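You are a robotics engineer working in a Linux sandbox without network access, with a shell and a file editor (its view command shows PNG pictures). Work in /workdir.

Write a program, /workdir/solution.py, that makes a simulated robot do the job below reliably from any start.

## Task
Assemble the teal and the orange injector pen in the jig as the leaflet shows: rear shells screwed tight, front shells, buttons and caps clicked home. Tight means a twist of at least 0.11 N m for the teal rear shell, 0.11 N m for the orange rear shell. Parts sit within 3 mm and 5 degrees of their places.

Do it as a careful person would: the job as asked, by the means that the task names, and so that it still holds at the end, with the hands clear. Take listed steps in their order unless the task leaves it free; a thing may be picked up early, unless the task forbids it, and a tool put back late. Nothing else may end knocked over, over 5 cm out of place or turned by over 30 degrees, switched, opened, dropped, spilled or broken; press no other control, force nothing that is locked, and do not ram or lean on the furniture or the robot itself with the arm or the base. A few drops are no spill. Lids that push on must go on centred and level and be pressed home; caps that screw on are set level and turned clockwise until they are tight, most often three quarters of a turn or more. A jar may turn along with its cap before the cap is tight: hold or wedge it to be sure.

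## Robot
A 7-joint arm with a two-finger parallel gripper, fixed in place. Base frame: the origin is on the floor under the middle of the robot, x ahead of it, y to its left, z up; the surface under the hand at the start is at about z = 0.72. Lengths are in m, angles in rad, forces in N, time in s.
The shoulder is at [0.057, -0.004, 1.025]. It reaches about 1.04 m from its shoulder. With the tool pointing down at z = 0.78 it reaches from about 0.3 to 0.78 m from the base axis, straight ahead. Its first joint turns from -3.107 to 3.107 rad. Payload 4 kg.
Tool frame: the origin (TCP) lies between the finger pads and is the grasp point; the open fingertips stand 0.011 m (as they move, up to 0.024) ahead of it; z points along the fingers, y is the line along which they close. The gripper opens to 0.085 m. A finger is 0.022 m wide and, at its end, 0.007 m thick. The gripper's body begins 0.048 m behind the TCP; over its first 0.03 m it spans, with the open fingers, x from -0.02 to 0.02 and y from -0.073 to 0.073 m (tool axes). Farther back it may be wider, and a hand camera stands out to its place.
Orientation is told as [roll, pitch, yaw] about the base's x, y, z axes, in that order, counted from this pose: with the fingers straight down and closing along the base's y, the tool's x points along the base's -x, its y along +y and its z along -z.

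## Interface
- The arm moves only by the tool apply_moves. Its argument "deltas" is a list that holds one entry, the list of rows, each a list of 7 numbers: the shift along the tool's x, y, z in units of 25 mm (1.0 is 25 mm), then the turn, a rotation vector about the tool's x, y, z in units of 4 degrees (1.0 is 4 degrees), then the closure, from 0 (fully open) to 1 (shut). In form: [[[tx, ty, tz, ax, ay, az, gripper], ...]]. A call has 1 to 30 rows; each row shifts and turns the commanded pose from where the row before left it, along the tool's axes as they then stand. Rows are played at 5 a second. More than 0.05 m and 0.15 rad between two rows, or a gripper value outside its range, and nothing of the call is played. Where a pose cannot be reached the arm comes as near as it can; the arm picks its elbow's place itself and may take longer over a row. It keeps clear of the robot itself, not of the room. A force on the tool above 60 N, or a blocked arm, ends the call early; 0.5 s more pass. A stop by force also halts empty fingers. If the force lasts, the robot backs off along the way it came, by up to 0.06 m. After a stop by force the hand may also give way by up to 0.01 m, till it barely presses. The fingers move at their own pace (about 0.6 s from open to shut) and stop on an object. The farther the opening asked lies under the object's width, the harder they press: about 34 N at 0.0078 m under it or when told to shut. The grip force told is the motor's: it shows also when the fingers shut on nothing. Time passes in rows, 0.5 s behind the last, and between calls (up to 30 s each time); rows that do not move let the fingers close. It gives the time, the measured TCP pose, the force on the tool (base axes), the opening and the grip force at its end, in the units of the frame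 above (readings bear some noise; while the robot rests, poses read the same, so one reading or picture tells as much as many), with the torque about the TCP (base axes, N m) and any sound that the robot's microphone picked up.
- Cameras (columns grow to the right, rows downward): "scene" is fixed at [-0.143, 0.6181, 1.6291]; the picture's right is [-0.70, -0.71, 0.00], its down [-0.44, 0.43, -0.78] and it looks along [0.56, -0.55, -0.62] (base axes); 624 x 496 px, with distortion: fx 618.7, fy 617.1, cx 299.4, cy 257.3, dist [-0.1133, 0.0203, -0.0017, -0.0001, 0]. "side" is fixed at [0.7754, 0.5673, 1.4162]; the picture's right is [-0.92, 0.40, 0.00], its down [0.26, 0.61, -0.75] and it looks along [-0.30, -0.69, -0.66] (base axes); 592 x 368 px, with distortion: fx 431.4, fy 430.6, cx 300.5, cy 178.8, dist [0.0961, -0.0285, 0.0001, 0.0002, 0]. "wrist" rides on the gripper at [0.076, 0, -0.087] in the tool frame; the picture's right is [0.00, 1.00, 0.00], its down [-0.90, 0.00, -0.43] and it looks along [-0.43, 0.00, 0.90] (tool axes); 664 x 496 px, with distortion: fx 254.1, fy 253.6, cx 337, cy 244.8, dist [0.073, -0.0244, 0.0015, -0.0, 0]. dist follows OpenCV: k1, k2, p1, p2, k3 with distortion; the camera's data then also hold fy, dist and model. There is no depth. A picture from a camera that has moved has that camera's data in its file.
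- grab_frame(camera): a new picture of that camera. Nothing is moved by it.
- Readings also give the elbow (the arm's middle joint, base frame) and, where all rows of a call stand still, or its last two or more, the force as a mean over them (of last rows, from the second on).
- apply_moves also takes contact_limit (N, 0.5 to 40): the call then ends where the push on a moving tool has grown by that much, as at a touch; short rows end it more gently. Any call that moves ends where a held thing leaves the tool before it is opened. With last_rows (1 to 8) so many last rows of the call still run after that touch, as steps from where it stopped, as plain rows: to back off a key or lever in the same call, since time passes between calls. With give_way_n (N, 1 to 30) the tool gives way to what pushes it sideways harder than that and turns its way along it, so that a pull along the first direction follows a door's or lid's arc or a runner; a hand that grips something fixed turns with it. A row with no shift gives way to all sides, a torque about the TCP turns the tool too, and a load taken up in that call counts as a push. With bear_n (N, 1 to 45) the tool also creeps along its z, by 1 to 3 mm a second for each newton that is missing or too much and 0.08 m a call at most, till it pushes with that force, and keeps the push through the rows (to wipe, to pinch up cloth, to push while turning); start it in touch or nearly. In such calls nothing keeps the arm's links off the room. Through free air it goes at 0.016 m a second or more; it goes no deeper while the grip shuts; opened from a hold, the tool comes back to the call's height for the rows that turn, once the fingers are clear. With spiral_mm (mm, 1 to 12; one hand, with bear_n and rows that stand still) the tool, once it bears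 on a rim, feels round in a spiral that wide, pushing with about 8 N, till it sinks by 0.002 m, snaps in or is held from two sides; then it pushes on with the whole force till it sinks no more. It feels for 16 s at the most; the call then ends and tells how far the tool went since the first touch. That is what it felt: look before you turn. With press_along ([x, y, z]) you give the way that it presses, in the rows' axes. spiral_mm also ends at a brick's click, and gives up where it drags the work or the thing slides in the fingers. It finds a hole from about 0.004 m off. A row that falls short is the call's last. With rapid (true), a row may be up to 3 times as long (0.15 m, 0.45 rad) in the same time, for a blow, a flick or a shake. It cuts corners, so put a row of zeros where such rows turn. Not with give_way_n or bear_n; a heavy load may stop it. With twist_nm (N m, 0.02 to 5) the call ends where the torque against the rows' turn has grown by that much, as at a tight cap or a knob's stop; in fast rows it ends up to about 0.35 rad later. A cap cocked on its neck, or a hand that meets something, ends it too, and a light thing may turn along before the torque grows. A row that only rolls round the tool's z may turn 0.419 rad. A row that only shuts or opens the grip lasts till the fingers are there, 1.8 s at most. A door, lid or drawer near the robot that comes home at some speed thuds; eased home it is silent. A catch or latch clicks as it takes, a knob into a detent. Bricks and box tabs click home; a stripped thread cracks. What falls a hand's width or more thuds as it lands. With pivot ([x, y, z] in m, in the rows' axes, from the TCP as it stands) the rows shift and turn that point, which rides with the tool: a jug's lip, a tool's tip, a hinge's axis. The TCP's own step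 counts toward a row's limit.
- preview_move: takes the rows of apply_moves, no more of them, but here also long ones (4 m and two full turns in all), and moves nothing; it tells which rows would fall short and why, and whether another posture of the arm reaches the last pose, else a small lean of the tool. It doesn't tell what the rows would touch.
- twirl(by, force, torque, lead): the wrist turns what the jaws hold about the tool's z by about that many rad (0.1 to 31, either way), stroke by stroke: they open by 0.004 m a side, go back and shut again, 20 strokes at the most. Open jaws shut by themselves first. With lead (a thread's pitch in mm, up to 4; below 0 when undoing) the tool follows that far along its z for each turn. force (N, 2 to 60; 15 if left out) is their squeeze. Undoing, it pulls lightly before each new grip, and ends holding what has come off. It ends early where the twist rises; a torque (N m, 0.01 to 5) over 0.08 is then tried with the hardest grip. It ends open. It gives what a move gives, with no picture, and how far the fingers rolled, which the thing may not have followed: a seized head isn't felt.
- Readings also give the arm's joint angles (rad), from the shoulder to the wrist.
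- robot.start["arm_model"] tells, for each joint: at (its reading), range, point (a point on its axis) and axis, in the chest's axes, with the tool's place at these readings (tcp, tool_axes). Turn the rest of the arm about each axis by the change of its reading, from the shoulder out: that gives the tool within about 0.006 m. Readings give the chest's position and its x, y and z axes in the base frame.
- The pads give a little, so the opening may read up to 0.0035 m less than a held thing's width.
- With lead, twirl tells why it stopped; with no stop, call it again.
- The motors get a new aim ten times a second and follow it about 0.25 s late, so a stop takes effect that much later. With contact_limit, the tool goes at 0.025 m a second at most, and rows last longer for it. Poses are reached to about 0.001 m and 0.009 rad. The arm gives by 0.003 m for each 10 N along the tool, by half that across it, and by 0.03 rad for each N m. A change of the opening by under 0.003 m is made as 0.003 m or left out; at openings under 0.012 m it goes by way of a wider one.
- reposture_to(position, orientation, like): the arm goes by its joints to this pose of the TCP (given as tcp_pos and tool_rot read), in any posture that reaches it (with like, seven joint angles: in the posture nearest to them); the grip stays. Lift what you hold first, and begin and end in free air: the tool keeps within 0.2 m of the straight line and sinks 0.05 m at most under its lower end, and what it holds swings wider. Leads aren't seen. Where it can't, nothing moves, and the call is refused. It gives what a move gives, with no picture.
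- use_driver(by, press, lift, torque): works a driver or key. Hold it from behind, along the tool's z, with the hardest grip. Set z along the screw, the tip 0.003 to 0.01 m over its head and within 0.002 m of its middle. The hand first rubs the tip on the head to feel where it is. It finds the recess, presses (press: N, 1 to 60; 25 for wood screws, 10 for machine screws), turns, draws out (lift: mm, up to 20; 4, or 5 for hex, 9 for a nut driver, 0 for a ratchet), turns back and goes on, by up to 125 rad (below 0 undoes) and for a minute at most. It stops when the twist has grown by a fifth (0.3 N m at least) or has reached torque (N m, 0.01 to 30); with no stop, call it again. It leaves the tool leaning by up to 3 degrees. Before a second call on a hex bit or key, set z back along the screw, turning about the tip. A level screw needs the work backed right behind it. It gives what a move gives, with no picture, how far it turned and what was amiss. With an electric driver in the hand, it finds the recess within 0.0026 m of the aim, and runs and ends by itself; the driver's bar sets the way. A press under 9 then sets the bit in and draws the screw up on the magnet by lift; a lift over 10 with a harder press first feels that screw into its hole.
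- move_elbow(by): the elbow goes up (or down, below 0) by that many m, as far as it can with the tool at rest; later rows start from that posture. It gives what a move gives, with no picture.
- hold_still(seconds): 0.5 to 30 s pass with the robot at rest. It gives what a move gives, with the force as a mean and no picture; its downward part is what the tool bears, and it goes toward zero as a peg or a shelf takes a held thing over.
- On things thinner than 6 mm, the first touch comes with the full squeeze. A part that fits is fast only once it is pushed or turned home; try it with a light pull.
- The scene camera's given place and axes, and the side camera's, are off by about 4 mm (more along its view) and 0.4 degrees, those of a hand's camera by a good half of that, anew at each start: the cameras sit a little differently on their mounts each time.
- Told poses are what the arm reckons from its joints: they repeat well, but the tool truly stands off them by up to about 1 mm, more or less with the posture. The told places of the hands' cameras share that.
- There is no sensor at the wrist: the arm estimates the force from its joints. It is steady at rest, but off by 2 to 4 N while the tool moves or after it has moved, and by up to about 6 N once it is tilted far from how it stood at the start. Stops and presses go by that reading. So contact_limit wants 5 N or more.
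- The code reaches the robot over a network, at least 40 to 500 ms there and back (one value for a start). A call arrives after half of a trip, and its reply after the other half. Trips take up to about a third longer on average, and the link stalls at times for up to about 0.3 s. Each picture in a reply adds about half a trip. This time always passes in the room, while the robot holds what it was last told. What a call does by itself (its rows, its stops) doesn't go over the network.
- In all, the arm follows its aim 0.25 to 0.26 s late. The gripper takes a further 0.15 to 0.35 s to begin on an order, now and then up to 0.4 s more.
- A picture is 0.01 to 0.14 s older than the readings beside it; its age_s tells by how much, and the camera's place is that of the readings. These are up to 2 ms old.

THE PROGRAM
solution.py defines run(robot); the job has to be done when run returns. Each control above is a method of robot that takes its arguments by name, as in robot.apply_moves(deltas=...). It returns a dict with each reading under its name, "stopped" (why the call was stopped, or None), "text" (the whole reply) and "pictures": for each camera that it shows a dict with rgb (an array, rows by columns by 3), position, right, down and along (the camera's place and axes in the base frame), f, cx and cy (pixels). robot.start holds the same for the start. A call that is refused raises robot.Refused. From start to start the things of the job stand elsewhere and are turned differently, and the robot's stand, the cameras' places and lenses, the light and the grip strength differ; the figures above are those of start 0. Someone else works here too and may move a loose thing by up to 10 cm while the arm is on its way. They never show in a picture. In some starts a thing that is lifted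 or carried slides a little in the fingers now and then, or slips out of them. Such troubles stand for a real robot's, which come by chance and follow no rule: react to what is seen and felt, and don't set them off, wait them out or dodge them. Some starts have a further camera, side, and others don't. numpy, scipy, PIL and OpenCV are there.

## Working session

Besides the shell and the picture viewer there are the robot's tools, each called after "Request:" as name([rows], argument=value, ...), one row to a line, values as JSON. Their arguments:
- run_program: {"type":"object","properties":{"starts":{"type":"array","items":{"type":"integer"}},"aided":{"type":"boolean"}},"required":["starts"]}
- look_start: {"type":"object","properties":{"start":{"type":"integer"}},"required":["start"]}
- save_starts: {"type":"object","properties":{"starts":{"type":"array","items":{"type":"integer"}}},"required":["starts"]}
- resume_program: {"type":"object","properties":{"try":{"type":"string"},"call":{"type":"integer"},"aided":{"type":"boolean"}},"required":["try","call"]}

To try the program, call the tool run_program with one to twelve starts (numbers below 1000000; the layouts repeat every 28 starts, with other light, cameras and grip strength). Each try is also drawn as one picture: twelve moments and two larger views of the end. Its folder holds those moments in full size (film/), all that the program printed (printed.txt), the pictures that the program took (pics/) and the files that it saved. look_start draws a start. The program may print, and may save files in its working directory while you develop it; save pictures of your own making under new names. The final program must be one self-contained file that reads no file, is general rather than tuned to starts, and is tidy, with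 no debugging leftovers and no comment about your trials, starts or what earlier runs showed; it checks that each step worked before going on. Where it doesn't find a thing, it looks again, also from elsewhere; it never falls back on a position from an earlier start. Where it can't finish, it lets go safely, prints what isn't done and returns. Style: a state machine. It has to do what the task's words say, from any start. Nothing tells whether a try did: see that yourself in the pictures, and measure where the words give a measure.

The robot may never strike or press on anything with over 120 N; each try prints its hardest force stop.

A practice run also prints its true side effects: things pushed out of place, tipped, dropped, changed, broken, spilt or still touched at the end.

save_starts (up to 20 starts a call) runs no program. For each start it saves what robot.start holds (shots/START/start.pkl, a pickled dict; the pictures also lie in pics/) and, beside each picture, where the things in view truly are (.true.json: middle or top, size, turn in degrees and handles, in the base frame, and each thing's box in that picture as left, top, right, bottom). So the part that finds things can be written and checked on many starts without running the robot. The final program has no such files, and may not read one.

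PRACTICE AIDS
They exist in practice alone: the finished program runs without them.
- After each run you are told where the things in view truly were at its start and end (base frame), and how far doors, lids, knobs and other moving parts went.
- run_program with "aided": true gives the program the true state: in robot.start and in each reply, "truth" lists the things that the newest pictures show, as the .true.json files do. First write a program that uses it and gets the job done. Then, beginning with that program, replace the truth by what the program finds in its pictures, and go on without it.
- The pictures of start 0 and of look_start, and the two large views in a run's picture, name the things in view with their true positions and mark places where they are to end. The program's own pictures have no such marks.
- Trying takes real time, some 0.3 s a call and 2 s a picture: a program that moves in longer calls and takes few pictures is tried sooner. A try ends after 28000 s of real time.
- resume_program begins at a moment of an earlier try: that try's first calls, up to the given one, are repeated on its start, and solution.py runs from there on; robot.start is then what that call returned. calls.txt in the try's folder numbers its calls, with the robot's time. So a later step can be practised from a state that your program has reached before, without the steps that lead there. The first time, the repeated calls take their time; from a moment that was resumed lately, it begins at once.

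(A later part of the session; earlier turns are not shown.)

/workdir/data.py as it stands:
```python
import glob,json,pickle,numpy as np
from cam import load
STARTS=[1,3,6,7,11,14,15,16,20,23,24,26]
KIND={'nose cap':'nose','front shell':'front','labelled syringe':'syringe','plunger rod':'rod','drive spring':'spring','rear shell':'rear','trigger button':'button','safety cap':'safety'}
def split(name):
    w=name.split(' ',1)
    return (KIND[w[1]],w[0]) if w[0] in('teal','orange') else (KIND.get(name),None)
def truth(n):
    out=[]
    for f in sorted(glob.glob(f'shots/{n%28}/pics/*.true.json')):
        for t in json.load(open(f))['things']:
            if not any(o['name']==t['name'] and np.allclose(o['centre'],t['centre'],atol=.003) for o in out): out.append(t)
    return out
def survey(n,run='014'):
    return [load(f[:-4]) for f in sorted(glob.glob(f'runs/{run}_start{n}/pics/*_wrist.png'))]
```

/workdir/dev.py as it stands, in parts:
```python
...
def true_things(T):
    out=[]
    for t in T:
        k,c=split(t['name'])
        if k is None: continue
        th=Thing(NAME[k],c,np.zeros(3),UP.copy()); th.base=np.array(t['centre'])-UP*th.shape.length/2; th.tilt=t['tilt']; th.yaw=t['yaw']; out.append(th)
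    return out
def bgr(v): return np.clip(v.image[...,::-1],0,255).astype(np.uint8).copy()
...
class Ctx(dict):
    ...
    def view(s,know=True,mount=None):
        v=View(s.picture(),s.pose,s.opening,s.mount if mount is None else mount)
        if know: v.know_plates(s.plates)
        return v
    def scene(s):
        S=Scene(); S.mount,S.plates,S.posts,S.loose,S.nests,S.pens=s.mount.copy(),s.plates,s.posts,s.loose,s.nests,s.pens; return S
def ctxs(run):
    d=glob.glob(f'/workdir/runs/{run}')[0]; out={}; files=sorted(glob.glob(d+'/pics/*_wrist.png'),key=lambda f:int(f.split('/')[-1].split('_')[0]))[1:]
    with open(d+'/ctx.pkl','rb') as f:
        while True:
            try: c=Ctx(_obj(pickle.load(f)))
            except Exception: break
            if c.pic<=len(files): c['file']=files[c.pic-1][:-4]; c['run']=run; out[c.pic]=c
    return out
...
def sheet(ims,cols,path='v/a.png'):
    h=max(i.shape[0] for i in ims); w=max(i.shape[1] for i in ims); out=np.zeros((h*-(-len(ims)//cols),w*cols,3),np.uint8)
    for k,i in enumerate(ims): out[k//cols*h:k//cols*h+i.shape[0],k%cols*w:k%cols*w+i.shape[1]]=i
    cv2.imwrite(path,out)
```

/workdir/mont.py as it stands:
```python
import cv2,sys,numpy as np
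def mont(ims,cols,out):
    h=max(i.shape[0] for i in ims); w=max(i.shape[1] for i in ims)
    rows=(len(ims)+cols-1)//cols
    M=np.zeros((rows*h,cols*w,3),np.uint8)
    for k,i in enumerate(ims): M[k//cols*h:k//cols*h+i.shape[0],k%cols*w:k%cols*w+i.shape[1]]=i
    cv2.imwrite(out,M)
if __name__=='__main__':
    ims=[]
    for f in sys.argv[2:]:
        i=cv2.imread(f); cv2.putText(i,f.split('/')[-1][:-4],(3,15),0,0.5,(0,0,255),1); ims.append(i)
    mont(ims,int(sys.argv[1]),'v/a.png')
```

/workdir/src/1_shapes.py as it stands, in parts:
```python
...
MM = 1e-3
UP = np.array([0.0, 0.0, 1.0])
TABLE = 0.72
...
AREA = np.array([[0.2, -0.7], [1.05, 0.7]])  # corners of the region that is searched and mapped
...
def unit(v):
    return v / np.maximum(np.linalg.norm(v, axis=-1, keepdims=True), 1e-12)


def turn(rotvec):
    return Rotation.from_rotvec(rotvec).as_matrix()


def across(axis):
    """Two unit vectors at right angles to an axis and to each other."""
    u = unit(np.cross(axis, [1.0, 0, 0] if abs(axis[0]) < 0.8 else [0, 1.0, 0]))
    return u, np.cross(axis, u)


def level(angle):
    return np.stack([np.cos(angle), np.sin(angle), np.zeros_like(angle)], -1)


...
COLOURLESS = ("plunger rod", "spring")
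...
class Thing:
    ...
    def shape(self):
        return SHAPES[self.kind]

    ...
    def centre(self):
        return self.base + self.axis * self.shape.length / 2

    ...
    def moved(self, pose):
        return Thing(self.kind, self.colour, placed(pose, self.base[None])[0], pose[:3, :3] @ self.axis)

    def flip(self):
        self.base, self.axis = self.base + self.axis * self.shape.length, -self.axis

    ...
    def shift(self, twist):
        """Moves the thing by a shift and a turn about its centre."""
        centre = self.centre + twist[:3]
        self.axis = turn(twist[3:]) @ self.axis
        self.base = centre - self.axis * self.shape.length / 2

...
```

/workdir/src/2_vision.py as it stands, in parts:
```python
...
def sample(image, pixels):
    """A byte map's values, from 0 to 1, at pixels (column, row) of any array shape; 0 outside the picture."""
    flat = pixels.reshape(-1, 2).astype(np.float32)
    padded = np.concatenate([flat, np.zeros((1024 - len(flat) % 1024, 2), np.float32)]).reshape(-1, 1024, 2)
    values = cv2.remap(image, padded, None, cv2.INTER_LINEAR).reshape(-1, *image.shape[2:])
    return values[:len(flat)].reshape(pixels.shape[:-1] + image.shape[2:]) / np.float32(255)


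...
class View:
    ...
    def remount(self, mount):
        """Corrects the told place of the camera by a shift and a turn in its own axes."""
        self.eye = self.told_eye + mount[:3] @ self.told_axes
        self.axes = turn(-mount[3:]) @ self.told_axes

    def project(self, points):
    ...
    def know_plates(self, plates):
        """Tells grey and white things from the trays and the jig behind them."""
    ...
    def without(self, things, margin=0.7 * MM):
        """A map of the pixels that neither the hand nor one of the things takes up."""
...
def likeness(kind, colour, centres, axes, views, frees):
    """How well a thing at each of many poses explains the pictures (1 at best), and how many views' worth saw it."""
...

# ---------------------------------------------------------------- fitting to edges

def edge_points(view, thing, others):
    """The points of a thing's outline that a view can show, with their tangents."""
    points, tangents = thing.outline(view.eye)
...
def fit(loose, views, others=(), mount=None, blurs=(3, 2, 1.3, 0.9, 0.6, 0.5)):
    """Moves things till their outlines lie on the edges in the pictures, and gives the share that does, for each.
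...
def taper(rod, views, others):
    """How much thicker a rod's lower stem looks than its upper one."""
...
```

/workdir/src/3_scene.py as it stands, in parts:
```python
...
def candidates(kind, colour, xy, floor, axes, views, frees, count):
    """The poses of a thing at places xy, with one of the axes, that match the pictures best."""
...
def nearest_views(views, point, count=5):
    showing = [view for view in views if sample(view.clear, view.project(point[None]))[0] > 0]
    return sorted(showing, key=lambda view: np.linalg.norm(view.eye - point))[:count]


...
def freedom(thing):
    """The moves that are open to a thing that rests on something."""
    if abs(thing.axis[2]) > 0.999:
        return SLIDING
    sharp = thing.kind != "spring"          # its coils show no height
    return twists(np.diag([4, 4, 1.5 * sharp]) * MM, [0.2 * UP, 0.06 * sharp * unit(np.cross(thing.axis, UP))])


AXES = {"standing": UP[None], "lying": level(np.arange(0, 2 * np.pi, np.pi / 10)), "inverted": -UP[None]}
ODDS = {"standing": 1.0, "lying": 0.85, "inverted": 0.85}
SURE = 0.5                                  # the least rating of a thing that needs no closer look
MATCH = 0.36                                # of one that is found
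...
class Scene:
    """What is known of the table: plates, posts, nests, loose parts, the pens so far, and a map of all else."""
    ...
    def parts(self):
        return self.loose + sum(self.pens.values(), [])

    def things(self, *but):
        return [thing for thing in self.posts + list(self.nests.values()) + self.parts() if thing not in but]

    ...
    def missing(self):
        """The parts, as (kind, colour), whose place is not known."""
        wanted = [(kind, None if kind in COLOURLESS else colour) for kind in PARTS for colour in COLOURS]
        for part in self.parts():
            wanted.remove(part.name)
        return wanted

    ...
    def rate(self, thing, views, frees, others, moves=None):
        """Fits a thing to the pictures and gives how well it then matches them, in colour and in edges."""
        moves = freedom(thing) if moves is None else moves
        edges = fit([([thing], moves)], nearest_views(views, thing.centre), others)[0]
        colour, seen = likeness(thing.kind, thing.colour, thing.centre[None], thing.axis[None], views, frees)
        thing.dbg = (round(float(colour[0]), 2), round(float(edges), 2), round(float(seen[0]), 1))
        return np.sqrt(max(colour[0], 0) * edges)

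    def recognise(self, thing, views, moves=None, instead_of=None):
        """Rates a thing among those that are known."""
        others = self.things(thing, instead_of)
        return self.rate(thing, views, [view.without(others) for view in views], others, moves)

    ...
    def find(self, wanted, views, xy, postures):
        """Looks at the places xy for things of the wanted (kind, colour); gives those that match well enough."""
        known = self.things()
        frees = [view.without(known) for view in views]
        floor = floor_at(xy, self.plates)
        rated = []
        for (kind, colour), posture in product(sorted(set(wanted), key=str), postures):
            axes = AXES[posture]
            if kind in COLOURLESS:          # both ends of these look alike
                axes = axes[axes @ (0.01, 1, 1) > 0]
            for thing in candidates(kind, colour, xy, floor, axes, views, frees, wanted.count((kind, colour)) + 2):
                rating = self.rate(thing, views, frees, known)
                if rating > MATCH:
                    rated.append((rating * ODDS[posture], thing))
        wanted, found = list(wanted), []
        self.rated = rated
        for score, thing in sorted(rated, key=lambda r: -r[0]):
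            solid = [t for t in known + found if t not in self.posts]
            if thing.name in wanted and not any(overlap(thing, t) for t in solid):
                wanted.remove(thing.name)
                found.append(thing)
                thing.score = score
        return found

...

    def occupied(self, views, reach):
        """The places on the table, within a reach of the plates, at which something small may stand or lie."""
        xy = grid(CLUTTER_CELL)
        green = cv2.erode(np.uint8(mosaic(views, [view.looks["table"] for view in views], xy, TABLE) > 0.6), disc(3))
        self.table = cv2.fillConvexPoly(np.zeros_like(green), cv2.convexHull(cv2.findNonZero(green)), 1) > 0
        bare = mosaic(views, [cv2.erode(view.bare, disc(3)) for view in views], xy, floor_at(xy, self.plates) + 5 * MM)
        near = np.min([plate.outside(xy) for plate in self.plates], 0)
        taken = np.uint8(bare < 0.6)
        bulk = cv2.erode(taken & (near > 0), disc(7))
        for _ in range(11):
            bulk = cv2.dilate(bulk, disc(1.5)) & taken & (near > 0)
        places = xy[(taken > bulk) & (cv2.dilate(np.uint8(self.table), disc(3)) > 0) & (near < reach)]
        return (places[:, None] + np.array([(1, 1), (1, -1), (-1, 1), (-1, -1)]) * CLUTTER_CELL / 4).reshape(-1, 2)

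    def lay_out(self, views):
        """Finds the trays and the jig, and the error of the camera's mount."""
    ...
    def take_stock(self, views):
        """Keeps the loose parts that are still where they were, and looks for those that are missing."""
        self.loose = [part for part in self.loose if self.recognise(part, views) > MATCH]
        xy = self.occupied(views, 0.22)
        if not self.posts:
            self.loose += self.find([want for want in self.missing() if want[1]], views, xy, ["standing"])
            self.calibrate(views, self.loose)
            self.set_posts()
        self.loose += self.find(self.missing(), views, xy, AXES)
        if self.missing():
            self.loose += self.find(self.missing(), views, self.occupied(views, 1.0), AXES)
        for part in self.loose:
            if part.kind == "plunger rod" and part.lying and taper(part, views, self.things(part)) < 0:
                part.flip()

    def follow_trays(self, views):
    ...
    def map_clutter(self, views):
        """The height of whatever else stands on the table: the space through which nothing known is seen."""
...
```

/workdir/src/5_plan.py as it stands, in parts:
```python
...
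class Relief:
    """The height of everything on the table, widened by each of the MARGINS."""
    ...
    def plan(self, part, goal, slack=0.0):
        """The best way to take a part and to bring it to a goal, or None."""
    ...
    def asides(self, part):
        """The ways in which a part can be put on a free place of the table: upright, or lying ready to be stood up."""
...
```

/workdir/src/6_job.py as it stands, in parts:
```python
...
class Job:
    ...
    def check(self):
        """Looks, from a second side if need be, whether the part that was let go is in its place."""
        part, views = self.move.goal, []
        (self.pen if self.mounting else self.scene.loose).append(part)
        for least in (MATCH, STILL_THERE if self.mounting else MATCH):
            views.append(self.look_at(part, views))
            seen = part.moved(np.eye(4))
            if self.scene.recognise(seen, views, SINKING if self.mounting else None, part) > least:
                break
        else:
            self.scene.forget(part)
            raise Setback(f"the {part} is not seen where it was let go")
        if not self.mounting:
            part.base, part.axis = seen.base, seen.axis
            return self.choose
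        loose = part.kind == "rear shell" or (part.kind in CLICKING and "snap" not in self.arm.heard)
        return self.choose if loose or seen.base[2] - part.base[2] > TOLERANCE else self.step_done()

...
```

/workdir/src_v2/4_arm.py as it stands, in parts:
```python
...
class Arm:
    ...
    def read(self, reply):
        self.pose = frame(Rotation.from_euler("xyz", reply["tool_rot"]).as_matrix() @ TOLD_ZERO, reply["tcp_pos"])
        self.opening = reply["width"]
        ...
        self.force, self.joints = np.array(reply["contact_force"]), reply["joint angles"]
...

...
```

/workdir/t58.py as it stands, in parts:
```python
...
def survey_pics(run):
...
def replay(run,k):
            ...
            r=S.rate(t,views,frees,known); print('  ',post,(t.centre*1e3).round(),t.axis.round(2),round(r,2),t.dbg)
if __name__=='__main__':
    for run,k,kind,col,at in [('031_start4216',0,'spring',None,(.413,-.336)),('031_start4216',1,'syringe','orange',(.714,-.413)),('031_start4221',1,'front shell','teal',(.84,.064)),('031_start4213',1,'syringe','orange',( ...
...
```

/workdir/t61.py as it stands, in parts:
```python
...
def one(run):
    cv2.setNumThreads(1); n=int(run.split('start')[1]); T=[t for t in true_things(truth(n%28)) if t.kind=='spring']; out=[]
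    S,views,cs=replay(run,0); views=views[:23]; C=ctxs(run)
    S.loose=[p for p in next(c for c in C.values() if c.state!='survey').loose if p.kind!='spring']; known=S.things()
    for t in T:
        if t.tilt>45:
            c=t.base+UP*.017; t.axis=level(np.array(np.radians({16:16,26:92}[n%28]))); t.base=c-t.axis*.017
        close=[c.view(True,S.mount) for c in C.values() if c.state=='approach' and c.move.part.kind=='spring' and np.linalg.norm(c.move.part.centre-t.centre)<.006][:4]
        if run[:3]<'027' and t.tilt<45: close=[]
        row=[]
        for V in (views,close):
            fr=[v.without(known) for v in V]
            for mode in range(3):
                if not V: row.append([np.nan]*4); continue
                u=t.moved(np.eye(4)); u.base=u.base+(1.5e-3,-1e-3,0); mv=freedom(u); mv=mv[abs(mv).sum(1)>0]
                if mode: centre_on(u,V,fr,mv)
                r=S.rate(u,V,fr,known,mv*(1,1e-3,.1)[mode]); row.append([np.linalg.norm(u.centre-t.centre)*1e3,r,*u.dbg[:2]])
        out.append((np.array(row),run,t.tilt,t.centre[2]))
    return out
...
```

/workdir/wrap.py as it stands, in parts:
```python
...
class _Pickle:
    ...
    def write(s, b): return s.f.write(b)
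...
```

```bash
cd /workdir && for r in 4203 4209 4227 4202; do echo == $r; grep -E "INJECT drop|Setback| -> |recognise" runs/031_start$r/printed.txt | sed -n '/INJECT drop orange \(safety\|trigger\)\|INJECT drop teal nose/,$p' | cut -c1-175 | head -12; done
```

```text
== 4203
INJECT drop orange safety cap at [706.0, -76.0, 954.0] row 5/13
Setback in state carry: injected drop
   orange safety cap at [723.0, -54.0, 731.0] ax [0.0, 0.0, 1.0] -> [553.0, -52.0, 720.0] ax [0.0, 0.0, 1.0] tilt -10 base [1.0, 0.0, 31.0] room [12.0, 12.0] drop 0.0 cost 4.7
   pic 222 recognise orange safety cap 0.50 (0.71, 0.35, 1.0) base [725.6, -51.0, 720.0] true-est [-1.6, -2.0, 5.0] tilt 150 yaw 175.0 
   orange safety cap at [726.0, -51.0, 731.0] ax [0.0, 0.0, 1.0] -> [553.0, -52.0, 720.0] ax [0.0, 0.0, 1.0] tilt -10 base [2.0, 0.0, 35.0] room [12.0, 12.0] drop 0.0 cost 5.7
   pic 223 recognise orange safety cap 0.47 (0.7, 0.32, 1.0) base [724.9, -48.3, 720.0] true-est [-0.9, -4.7, 5.0] tilt 150 yaw 175.0 
   pic 224 recognise orange safety cap 0.42 (0.68, 0.26, 2.0) base [724.8, -48.0, 720.0] true-est [-0.8, -5.0, 5.0] tilt 150 yaw 175.0 
   orange safety cap at [725.0, -48.0, 731.0] ax [0.0, 0.0, 1.0] -> [553.0, -47.0, 720.0] ax [0.0, 0.0, 1.0] tilt -10 base [2.0, 0.0, 32.0] room [12.0, 12.0] drop 0.0 cost 5.1
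   pic 225 recognise orange safety cap 0.46 (0.72, 0.29, 1.0) base [724.0, -51.4, 720.0] true-est [0.0, -1.6, 5.0] tilt 150 yaw 175.0 
   orange safety cap at [724.0, -51.0, 731.0] ax [0.0, 0.0, 1.0] -> [553.0, -52.0, 720.0] ax [0.0, 0.0, 1.0] tilt -10 base [6.0, 0.0, 31.0] room [12.0, 12.0] drop 0.0 cost 5.5
   pic 226 recognise orange safety cap 0.47 (0.69, 0.32, 1.0) base [722.3, -49.7, 720.0] true-est [1.7, -3.3, 5.0] tilt 150 yaw 175.0 
   pic 227 recognise orange safety cap 0.38 (0.63, 0.23, 2.0) base [722.0, -49.6, 720.0] true-est [2.0, -3.4, 5.0] tilt 150 yaw 175.0 
== 4209
INJECT drop orange safety cap at [627.0, -85.0, 954.0] row 3/11
Setback in state carry: injected drop
   orange safety cap at [576.0, -79.0, 743.0] ax [0.0, 0.0, 1.0] -> [625.0, 50.0, 875.0] ax [0.0, 0.0, 1.0] tilt 0 base [0.0, 0.0, 33.0] room [12.0, 12.0] drop 0.0 cost 2.6 pi
   pic 225 recognise orange safety cap 0.54 (0.81, 0.36, 0.9) base [574.3, -78.4, 732.0] true-est [1.7, -0.6, 4.0] tilt 160 yaw -103.0 
   pic 226 recognise orange safety cap 0.47 (0.79, 0.28, 1.5) base [573.8, -78.4, 732.0] true-est [2.2, -0.6, 4.0] tilt 160 yaw -103.0 
Setback in state insert: the orange safety cap is caught above its place
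   pic 231 recognise orange safety cap 0.41 (0.56, 0.31, 1.0) base [502.5, 50.5, 720.0] true-est [1.5, 2.5, 0.0] tilt 180 yaw -81.0 
   orange safety cap at [502.0, 52.0, 731.0] ax [0.0, 0.0, 1.0] -> [625.0, 50.0, 875.0] ax [0.0, 0.0, 1.0] tilt 0 base [0.0, 0.0, 30.0] room [12.0, 12.0] drop 0.0 cost 2.0 pic
   pic 255 recognise orange safety cap 0.58 (0.74, 0.46, 1.0) base [502.2, 51.9, 720.0] true-est [1.8, 1.1, 0.0] tilt 180 yaw -81.0 
   pic 256 recognise orange safety cap 0.58 (0.68, 0.49, 2.0) base [502.2, 52.0, 720.0] true-est [1.8, 1.0, 0.0] tilt 180 yaw -81.0 
Setback in state insert: the orange safety cap is caught above its place
   pic 261 recognise orange safety cap 0.39 (0.49, 0.32, 1.0) base [502.9, 44.2, 720.0]  
== 4227
INJECT drop orange trigger button at [500.0, -94.0, 948.0] row 5/15
Setback in state carry: injected drop
   orange trigger button at [510.0, -95.0, 740.0] ax [0.0, 0.0, 1.0] -> [575.0, 100.0, 874.0] ax [0.0, 0.0, 1.0] tilt 0 base [0.0, 0.0, 28.0] room [12.0, 12.0] drop 0.0 cost 1
   pic 187 recognise orange trigger button 0.69 (0.85, 0.55, 1.0) base [509.9, -94.7, 732.0] true-est [0.1, -0.3, 0.0] tilt 180 yaw 14.0 
   pic 188 recognise orange trigger button 0.67 (0.79, 0.57, 2.0) base [509.7, -94.5, 732.0] true-est [0.3, -0.5, 0.0] tilt 180 yaw 14.0 
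Setback in state insert: the orange trigger button is caught above its place
   pic 193 recognise orange trigger button 0.75 (0.85, 0.67, 1.0) base [452.1, 103.1, 720.0] true-est [-0.1, -0.1, 0.0] tilt 180 yaw 130.0 
   orange trigger button at [452.0, 103.0, 728.0] ax [0.0, 0.0, 1.0] -> [575.0, 100.0, 874.0] ax [0.0, 0.0, 1.0] tilt 0 base [0.0, 0.0, 28.0] room [12.0, 12.0] drop 0.0 cost 6
   pic 217 recognise orange trigger button 0.71 (0.85, 0.59, 1.0) base [452.1, 102.7, 720.0] true-est [-0.1, 0.3, 0.0] tilt 180 yaw 130.0 
   pic 218 recognise orange trigger button 0.69 (0.8, 0.59, 2.0) base [452.0, 102.4, 720.0] true-est [-0.0, 0.6, 0.0] tilt 180 yaw 130.0 
Setback in state insert: the orange trigger button is caught above its place
   pic 223 recognise orange trigger button 0.74 (0.86, 0.63, 1.0) base [453.6, 98.4, 720.0] true-est [0.4, -0.4, 0.0] tilt 180 yaw 131.0 
== 4202
INJECT drop teal nose cap at [559.0, 159.0, 898.0] row 4/11
Setback in state carry: injected drop
   teal nose cap at [537.0, 195.0, 747.0] ax [-0.21, 0.98, -0.02] -> [398.0, 213.0, 720.0] ax [0.0, 0.0, 1.0] tilt 60 base [-24.0, 0.0, 31.0] room [7.0, 12.0] drop 0.0 cost 12
   pic 53 recognise teal nose cap 0.69 (0.72, 0.66, 1.0) base [539.6, 180.3, 747.0] true-est [0.6, -1.0, 0.1] tilt 90 yaw -168.0 
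   pic 54 recognise teal nose cap 0.63 (0.76, 0.52, 1.9) base [540.0, 180.1, 746.5] true-est [0.2, -0.8, 0.5] tilt 90 yaw -168.0 
   pic 57 recognise teal nose cap 0.00 (-0.07, 0.07, 1.0) base [400.0, 214.5, 720.0] true-est [-10.0, 23.5, 0.0] tilt 0 yaw -97.0 
   pic 58 recognise teal nose cap 0.00 (-0.04, 0.07, 2.0) base [395.1, 214.0, 720.0] true-est [-5.1, 24.0, 0.0] tilt 0 yaw -97.0 
Setback in state check: the teal nose cap is not seen where it was let go
   teal nose cap at [389.0, 238.0, 736.0] ax [0.0, 0.0, 1.0] -> [675.0, 90.0, 732.0] ax [0.0, 0.0, 1.0] tilt 0 base [0.0, 0.0, 45.0] room [12.0, 12.0] drop 0.0 cost 3.0 pick [
   pic 82 recognise teal nose cap 0.49 (0.67, 0.36, 1.0) base [389.1, 238.2, 720.0] true-est [0.9, -0.2, 0.0] tilt 0 yaw -97.0 
   pic 83 recognise teal nose cap 0.54 (0.75, 0.39, 2.0) base [389.2, 238.1, 720.0] true-est [0.8, -0.1, 0.0] tilt 0 yaw -97.0 
   pic 86 recognise teal nose cap 0.62 (0.75, 0.52, 0.5) base [674.6, 88.9, 731.3] true-est [0.4, 1.1, 0.7] tilt 0 yaw -91.0 absent front  0.10 dz -0.7
```

```bash
cd /workdir && cat > t62.py <<'E'
from dev import *
ims=[]
for run,ks in (('031_start4203',(222,223)),('031_start4209',(225,231,255)),('031_start4227',(187,193,217)),('031_start4202',(53,54,82))):
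    C=ctxs(run)
    for k in ks:
        c=C[k]; t=c.move.goal if c.state=='check' else c.move.part; v=c.view(False); x,y=np.int32(v.project(t.centre[None])[0]); 
        im=cv2.resize(cv2.copyMakeBorder(bgr(v),50,50,50,50,0)[y:y+100,x:x+100],None,fx=3,fy=3,interpolation=cv2.INTER_CUBIC); cv2.putText(im,f'{run[-4:]} {k}',(5,20),0,0.6,(0,255,255),2); ims.append(im)
C=ctxs('031_start4200')
for kind in ('trigger button','safety cap','nose cap'):
    c=next(c for c in C.values() if c.state=='approach' and c.move.part.kind==kind and c.move.part.colour=='orange'); v=c.view(False); x,y=np.int32(v.project(c.move.part.centre[None])[0])
    im=cv2.resize(cv2.copyMakeBorder(bgr(v),50,50,50,50,0)[y:y+100,x:x+100],None,fx=3,fy=3,interpolation=cv2.INTER_CUBIC); cv2.putText(im,f'upright {kind}',(5,20),0,0.6,(0,255,255),2); ims.append(im)
sheet(ims,5)
E
OMP_NUM_THREADS=1 python3 t62.py
```

```text
(no output)
```

View /workdir/v/a.png

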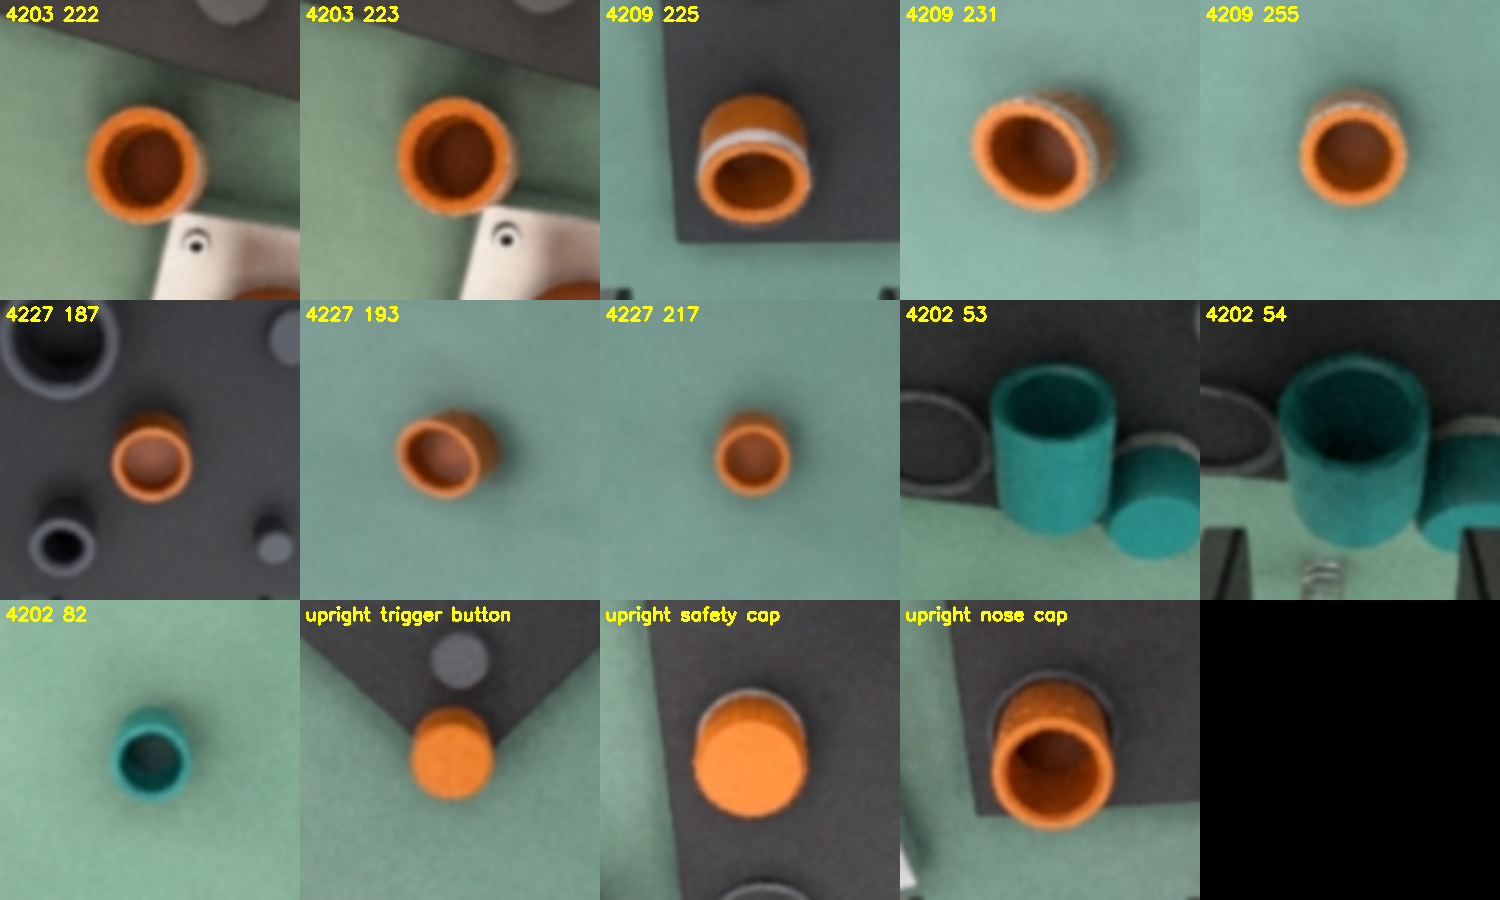

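```bash
cd /workdir && cat > t63.py <<'E'
from t58 import *
run='031_start3010'; G,C=survey_pics(run); print([(g[0].pic,len(g)) for g in G])
S,views,cs=replay(run,3); S=copy.deepcopy(G[4][0].scene()); S.occupied(views,.22); S.map_clutter(views)
rod=[p for p in S.loose if p.kind=='plunger rod'][0]; print(rod.centre,rod.axis)
R=Relief(S,rod); print([ (g.base.round(3),g.axis.round(2)) for g in R.asides(rod)])
for g in R.asides(rod): print(R.plan(rod,g) is not None,R.cost)
H=R.heights[...,0]; im=cv2.applyColorMap(np.uint8(((H-TABLE)/.2).clip(0,1)*255),cv2.COLORMAP_JET)
for p in rod.base,rod.base+rod.axis*.058: cv2.circle(im,tuple(np.int32((p[:2]-AREA[0])[::-1]/MM).tolist()),5,(255,255,255),-1)
cv2.imwrite('v/a.png',im[::-1,::-1]); S.clutter[:]=TABLE; R=Relief(S,rod)
for g in R.asides(rod): print('no clutter',R.plan(rod,g) is not None,R.cost)
E
OMP_NUM_THREADS=1 python3 t63.py
```

```text
[(1, 23), (47, 23), (77, 25), (115, 27), (142, 25), (167, 25), (192, 25), (217, 25), (242, 25), (267, 25)]
[ 0.7550444  -0.31005186  0.72920594] [ 0.29811    -0.95445072 -0.0124197 ]
[(array([ 0.453, -0.227,  0.72 ]), array([0., 0., 1.])), (array([ 0.44 , -0.254,  0.729]), array([0.42, 0.91, 0.  ])), (array([ 0.444, -0.2  ,  0.729]), array([ 0.3 , -0.95,  0.  ])), (array([ 0.427, -0.214,  0.729]), array([ 0.89, -0.45,  0.  ]))]
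False inf
False inf
False inf
False inf
no clutter False inf
no clutter True 11.311410950795938
no clutter True 11.311410950795938
no clutter True 12.153985624406186
no clutter True 11.604069597546314
no clutter True 12.290647312583818
no clutter True 13.84796374917611
```

View /workdir/v/a.png

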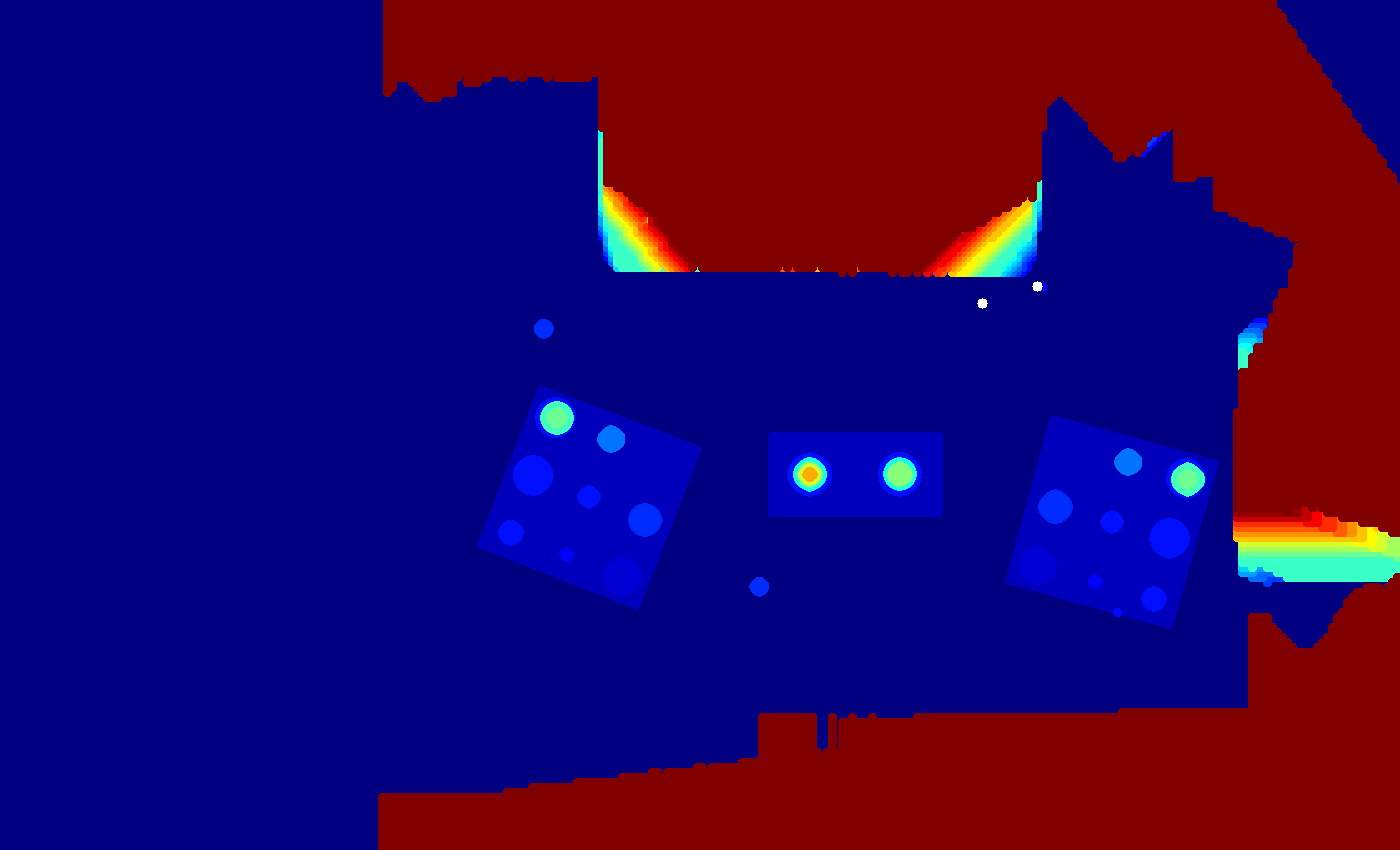

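```bash
cd /workdir && cp -r src src_v3 && python3 - <<'E'
p='src/2_vision.py'; s=open(p).read()
s=s.replace('''

# ---------------------------------------------------------------- fitting to edges
''','''

def match_colours(thing, views, frees, moves):
    """Moves a thing, by the twists that are open to it, to where its colours match the pictures best."""
    moves = moves[moves.any(1)]
    for size in (1, 1, 0.5, 0.25):
        steps = np.array(list(product((-size, 0, size), repeat=len(moves)))) @ moves
        match, _ = likeness(*thing.name, thing.centre + steps[:, :3], turn(steps[:, 3:]) @ thing.axis, views, frees)
        weights = np.exp((match - match.max()) / 0.02)
        thing.shift(weights @ steps / weights.sum())


def gape(cup, views, others):
    """Above 0 if the upper end of a cup looks open, a darker hollow in a bright rim, or its lower end closed."""
    (u, v), t = across(cup.axis), np.arange(120)[:, None]
    spots = np.sqrt(t / len(t)) * cup.shape.radius * (np.cos(2.4 * t) * u + np.sin(2.4 * t) * v)
    total = 0.0
    for view, end in product(nearest_views(views, cup.centre), (1, -1)):
        middle = cup.centre + end * cup.axis * cup.shape.length / 2
        facing, pixels = end * unit(view.eye - middle) @ cup.axis, view.project(middle + spots)
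        if facing > 0.4 and sample(view.without(others), pixels).mean() > 0.9:
            light = sample(view.image, pixels).max(1) * (sample(view.looks[cup.colour], pixels) > 0.3)
            total += end * facing * np.clip(0.87 - np.median(light[:50]) / (np.percentile(light, 88) + 0.01), -0.13, 0.13)
    return total


# ---------------------------------------------------------------- fitting to edges
''')
open(p,'w').write(s)
p='src/3_scene.py'; s=open(p).read()
s=s.replace('''AXES = {"standing": UP[None], "lying": level(np.arange(0, 2 * np.pi, np.pi / 10)), "inverted": -UP[None]}
ODDS = {"standing": 1.0, "lying": 0.85, "inverted": 0.85}
''','''def sloping(*slopes):
    """Axes that point all round, at each of the slopes."""
    return np.concatenate([level(np.arange(0, 2 * np.pi, np.pi / 10)) * np.cos(a) + UP * np.sin(a) for a in slopes])


AXES = {"standing": UP[None], "inverted": -UP[None], "lying": sloping(0), "leaning": sloping(-1.1, -0.7, -0.3, 0.3, 0.7, 1.1)}
ODDS = {"standing": 1.0, "inverted": 0.85, "lying": 0.85, "leaning": 0.8}
MOUTHS = {"nose cap": 1, "trigger button": -1, "safety cap": -1}    # cups: open at the upper end, or at the lower
''')
s=s.replace('''        moves = freedom(thing) if moves is None else moves
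        edges = fit([([thing], moves)], nearest_views(views, thing.centre), others)[0]
        colour, seen = likeness(thing.kind, thing.colour, thing.centre[None], thing.axis[None], views, frees)
        thing.dbg = (round(float(colour[0]), 2), round(float(edges), 2), round(float(seen[0]), 1))
        return np.sqrt(max(colour[0], 0) * edges)
''','''        moves, coiled = freedom(thing) if moves is None else moves, thing.kind == "spring" and thing.lying
        if coiled:                          # its edges are too faint to go by
            match_colours(thing, views, frees, moves)
        edges = fit([([thing], moves / 10 if coiled else moves)], nearest_views(views, thing.centre), others)[0]
        colour, seen = likeness(*thing.name, thing.centre[None], thing.axis[None], views, frees)
        thing.dbg = (round(float(colour[0]), 2), round(float(edges), 2), round(float(seen[0]), 1))
        return np.sqrt(max(colour[0], 0) * max(edges, 0.4 * coiled * colour[0]))
''')
s=s.replace('''            if kind in COLOURLESS:          # both ends of these look alike
                axes = axes[axes @ (0.01, 1, 1) > 0]
            for thing in candidates(kind, colour, xy, floor, axes, views, frees, wanted.count((kind, colour)) + 2):
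''','''            if kind in COLOURLESS:          # both ends of these look alike
                axes = axes[axes @ (0.01, 1, 9) > 0]
            for thing in candidates(kind, colour, xy, floor, axes, views, frees, wanted.count((kind, colour)) + 2):
                if len(axes) > 1:
                    match_colours(thing, views, frees, freedom(thing))
''')
s=s.replace('''    def occupied(self, views, reach):
        """The places on the table, within a reach of the plates, at which something small may stand or lie."""''','''    def occupied(self, views, reach, shun=11):
        """The places on the table, within a reach of the plates, at which something small may stand or lie.

        The middles of bulky things are left out, and so many steps of what adjoins them."""''')
s=s.replace("for _ in range(11):\n            bulk","for _ in range(shun):\n            bulk")
s=s.replace('''        self.loose += self.find(self.missing(), views, xy, AXES)
        if self.missing():
            self.loose += self.find(self.missing(), views, self.occupied(views, 1.0), AXES)
        for part in self.loose:
            if part.kind == "plunger rod" and part.lying and taper(part, views, self.things(part)) < 0:
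                part.flip()
''','''        self.loose += self.find([want for want in self.missing() if want[1]], views, xy, AXES)
        self.loose += self.find([want for want in self.missing() if not want[1]], views, xy, ["standing", "lying"])
        if self.missing():
            self.loose += self.find(self.missing(), views, self.occupied(views, 1.0, 0), AXES)
        for part in self.loose:
            self.tell_ends(part, views)

    def tell_ends(self, part, views):
        """Turns what is known of a part end for end, if the pictures show it the other way round."""
        if part.kind in MOUTHS:
            evidence = 0.05 + MOUTHS[part.kind] * gape(part, views, self.things(part))
        else:
            evidence = taper(part, views, self.things(part)) if part.kind == "plunger rod" and part.lying else 0
        if evidence < 0:
            part.flip()
''')
open(p,'w').write(s)
p='src/6_job.py'; s=open(p).read()
s=s.replace('''            part.base, part.axis = seen.base, seen.axis
''','''            part.base, part.axis = seen.base, seen.axis
            self.scene.tell_ends(part, views)
''')
open(p,'w').write(s)
E
cat > t64.py <<'E'
# every survey of aided runs replayed from the state before it; compared with the truth seen in it
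from t58 import *
from multiprocessing import Pool
def one(arg):
    run,k=arg; cv2.setNumThreads(1); G,C=survey_pics(run); cs=G[k]; t0=time.process_time()
    if k==0:
        S=Scene(); views=[c.view(False,np.zeros(6)) for c in cs]
        if not S.lay_out(views[:19]): return f'{run} NO LAYOUT'
        for v in views: v.remount(S.mount); v.know_plates(S.plates)
        T=true_things(truth(int(run.split('start')[1])%28))
    else:
        S,views,cs=replay(run,k); T=[]
        for c in cs:
            for t in true_things(c.truth):
                if not any(u.name==t.name and np.linalg.norm(u.centre-t.centre)<.01 for u in T): T.append(t)
        S.pens=copy.deepcopy(C[min(cs[-1].pic+1,max(C))].pens)
        S.loose=[p for p in S.loose if sum(q.name==p.name for q in S.parts())<=(2 if not p.colour else 1)]
    S.take_stock(views[:23]); m1=S.missing()
    if len(views)>23: S.take_stock(views)
    out=[]; low=(9,'')
    for p in S.loose:
        t=min((t for t in T if t.name==p.name),key=lambda t:np.linalg.norm(t.centre-p.centre),default=None)
        if t is None: out.append(f'{p} no truth'); continue
        e=np.linalg.norm(t.centre-p.centre)*1e3; tilt=np.degrees(np.arccos(p.axis[2].clip(-1,1))); dt=abs(tilt-t.tilt)
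        if p.colour is None: dt=min(dt,abs(180-tilt-t.tilt))
        r=S.recognise(p.moved(np.eye(4)),views,None,p); low=min(low,(round(float(r),2),str(p)))
        if e>2.5 or dt>4 or t.tilt>5: out.append(f"{'BAD ' if e>3 or dt>8 else ''}{p} err {e:.1f} tilt {tilt:.0f}/{t.tilt} r {r:.2f}")
    g=[MOUTHS[p.kind]*gape(p,views,S.things(p)) for p in S.loose if p.kind in MOUTHS]
    return f"{run} {k} {time.process_time()-t0:.0f}s gape {min(g,default=9):.2f} low {low} "+(f'MISSING {m1} {S.missing()} ' if m1 or S.missing() else '')+'; '.join(out)
if __name__=='__main__':
    jobs=[]
    for d in sorted(sum((glob.glob('runs/'+a) for a in sys.argv[2:]),[])):
        txt=open(d+'/printed.txt').read(); parts=re.split(r'^survey \[',txt,flags=re.M)
        if sys.argv[1]=='first': jobs.append((d[5:],0))
        else: jobs+=[(d[5:],k) for k in range(1,len(parts)-1) if 'INJECT' in parts[k]]
    with Pool(2) as P:
        for r in P.imap(one,jobs): print(r,flush=True)
E
time OMP_NUM_THREADS=1 timeout 570 python3 t64.py later '031_start420[39]' '031_start422*' '031_start421*' '031_start3010'
```

```text
031_start3010 1 14s gape -0.00 low (0.51, 'spring') 
031_start3010 2 19s gape -0.00 low (0.5, 'plunger rod') 
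031_start3010 3 18s gape -0.00 low (0.53, 'spring') plunger rod err 0.5 tilt 90/90 r 0.69
031_start4203 1 13s gape -0.00 low (0.53, 'spring') 
031_start4203 2 13s gape -0.00 low (0.6, 'spring') 
031_start4203 3 11s gape -0.00 low (0.59, 'spring') 
031_start4203 4 28s gape 0.44 low (0.44, 'orange safety cap') orange safety cap err 0.8 tilt 151/150 r 0.44
031_start4209 1 24s gape -0.00 low (0.53, 'plunger rod') teal syringe err 1.2 tilt 87/87 r 0.65
031_start4209 2 16s gape -0.00 low (0.53, 'plunger rod') 
031_start4209 3 13s gape -0.00 low (0.56, 'plunger rod') 
031_start4209 4 17s gape -0.00 low (0.6, 'orange safety cap') BAD orange safety cap err 1.8 tilt 22/160 r 0.60
031_start4213 1 31s gape -0.00 low (0.51, 'plunger rod') spring err 2.5 tilt 0/0 r 0.52; orange syringe err 0.8 tilt 52/52 r 0.74
031_start4216 1 20s gape -0.00 low (0.39, 'plunger rod') spring err 0.5 tilt 90/90 r 0.47
031_start4221 1 30s gape -0.00 low (0.51, 'plunger rod') teal front shell err 0.2 tilt 89/90 r 0.66
031_start4227 1 18s gape -0.00 low (0.51, 'spring') 
031_start4227 2 11s gape -0.00 low (0.61, 'teal rear shell') 
031_start4227 3 15s gape -0.00 low (0.68, 'orange safety cap') orange trigger button err 0.5 tilt 180/180 r 0.77
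real	2m43.683s
user	5m10.278s
sys	0m1.938s
```

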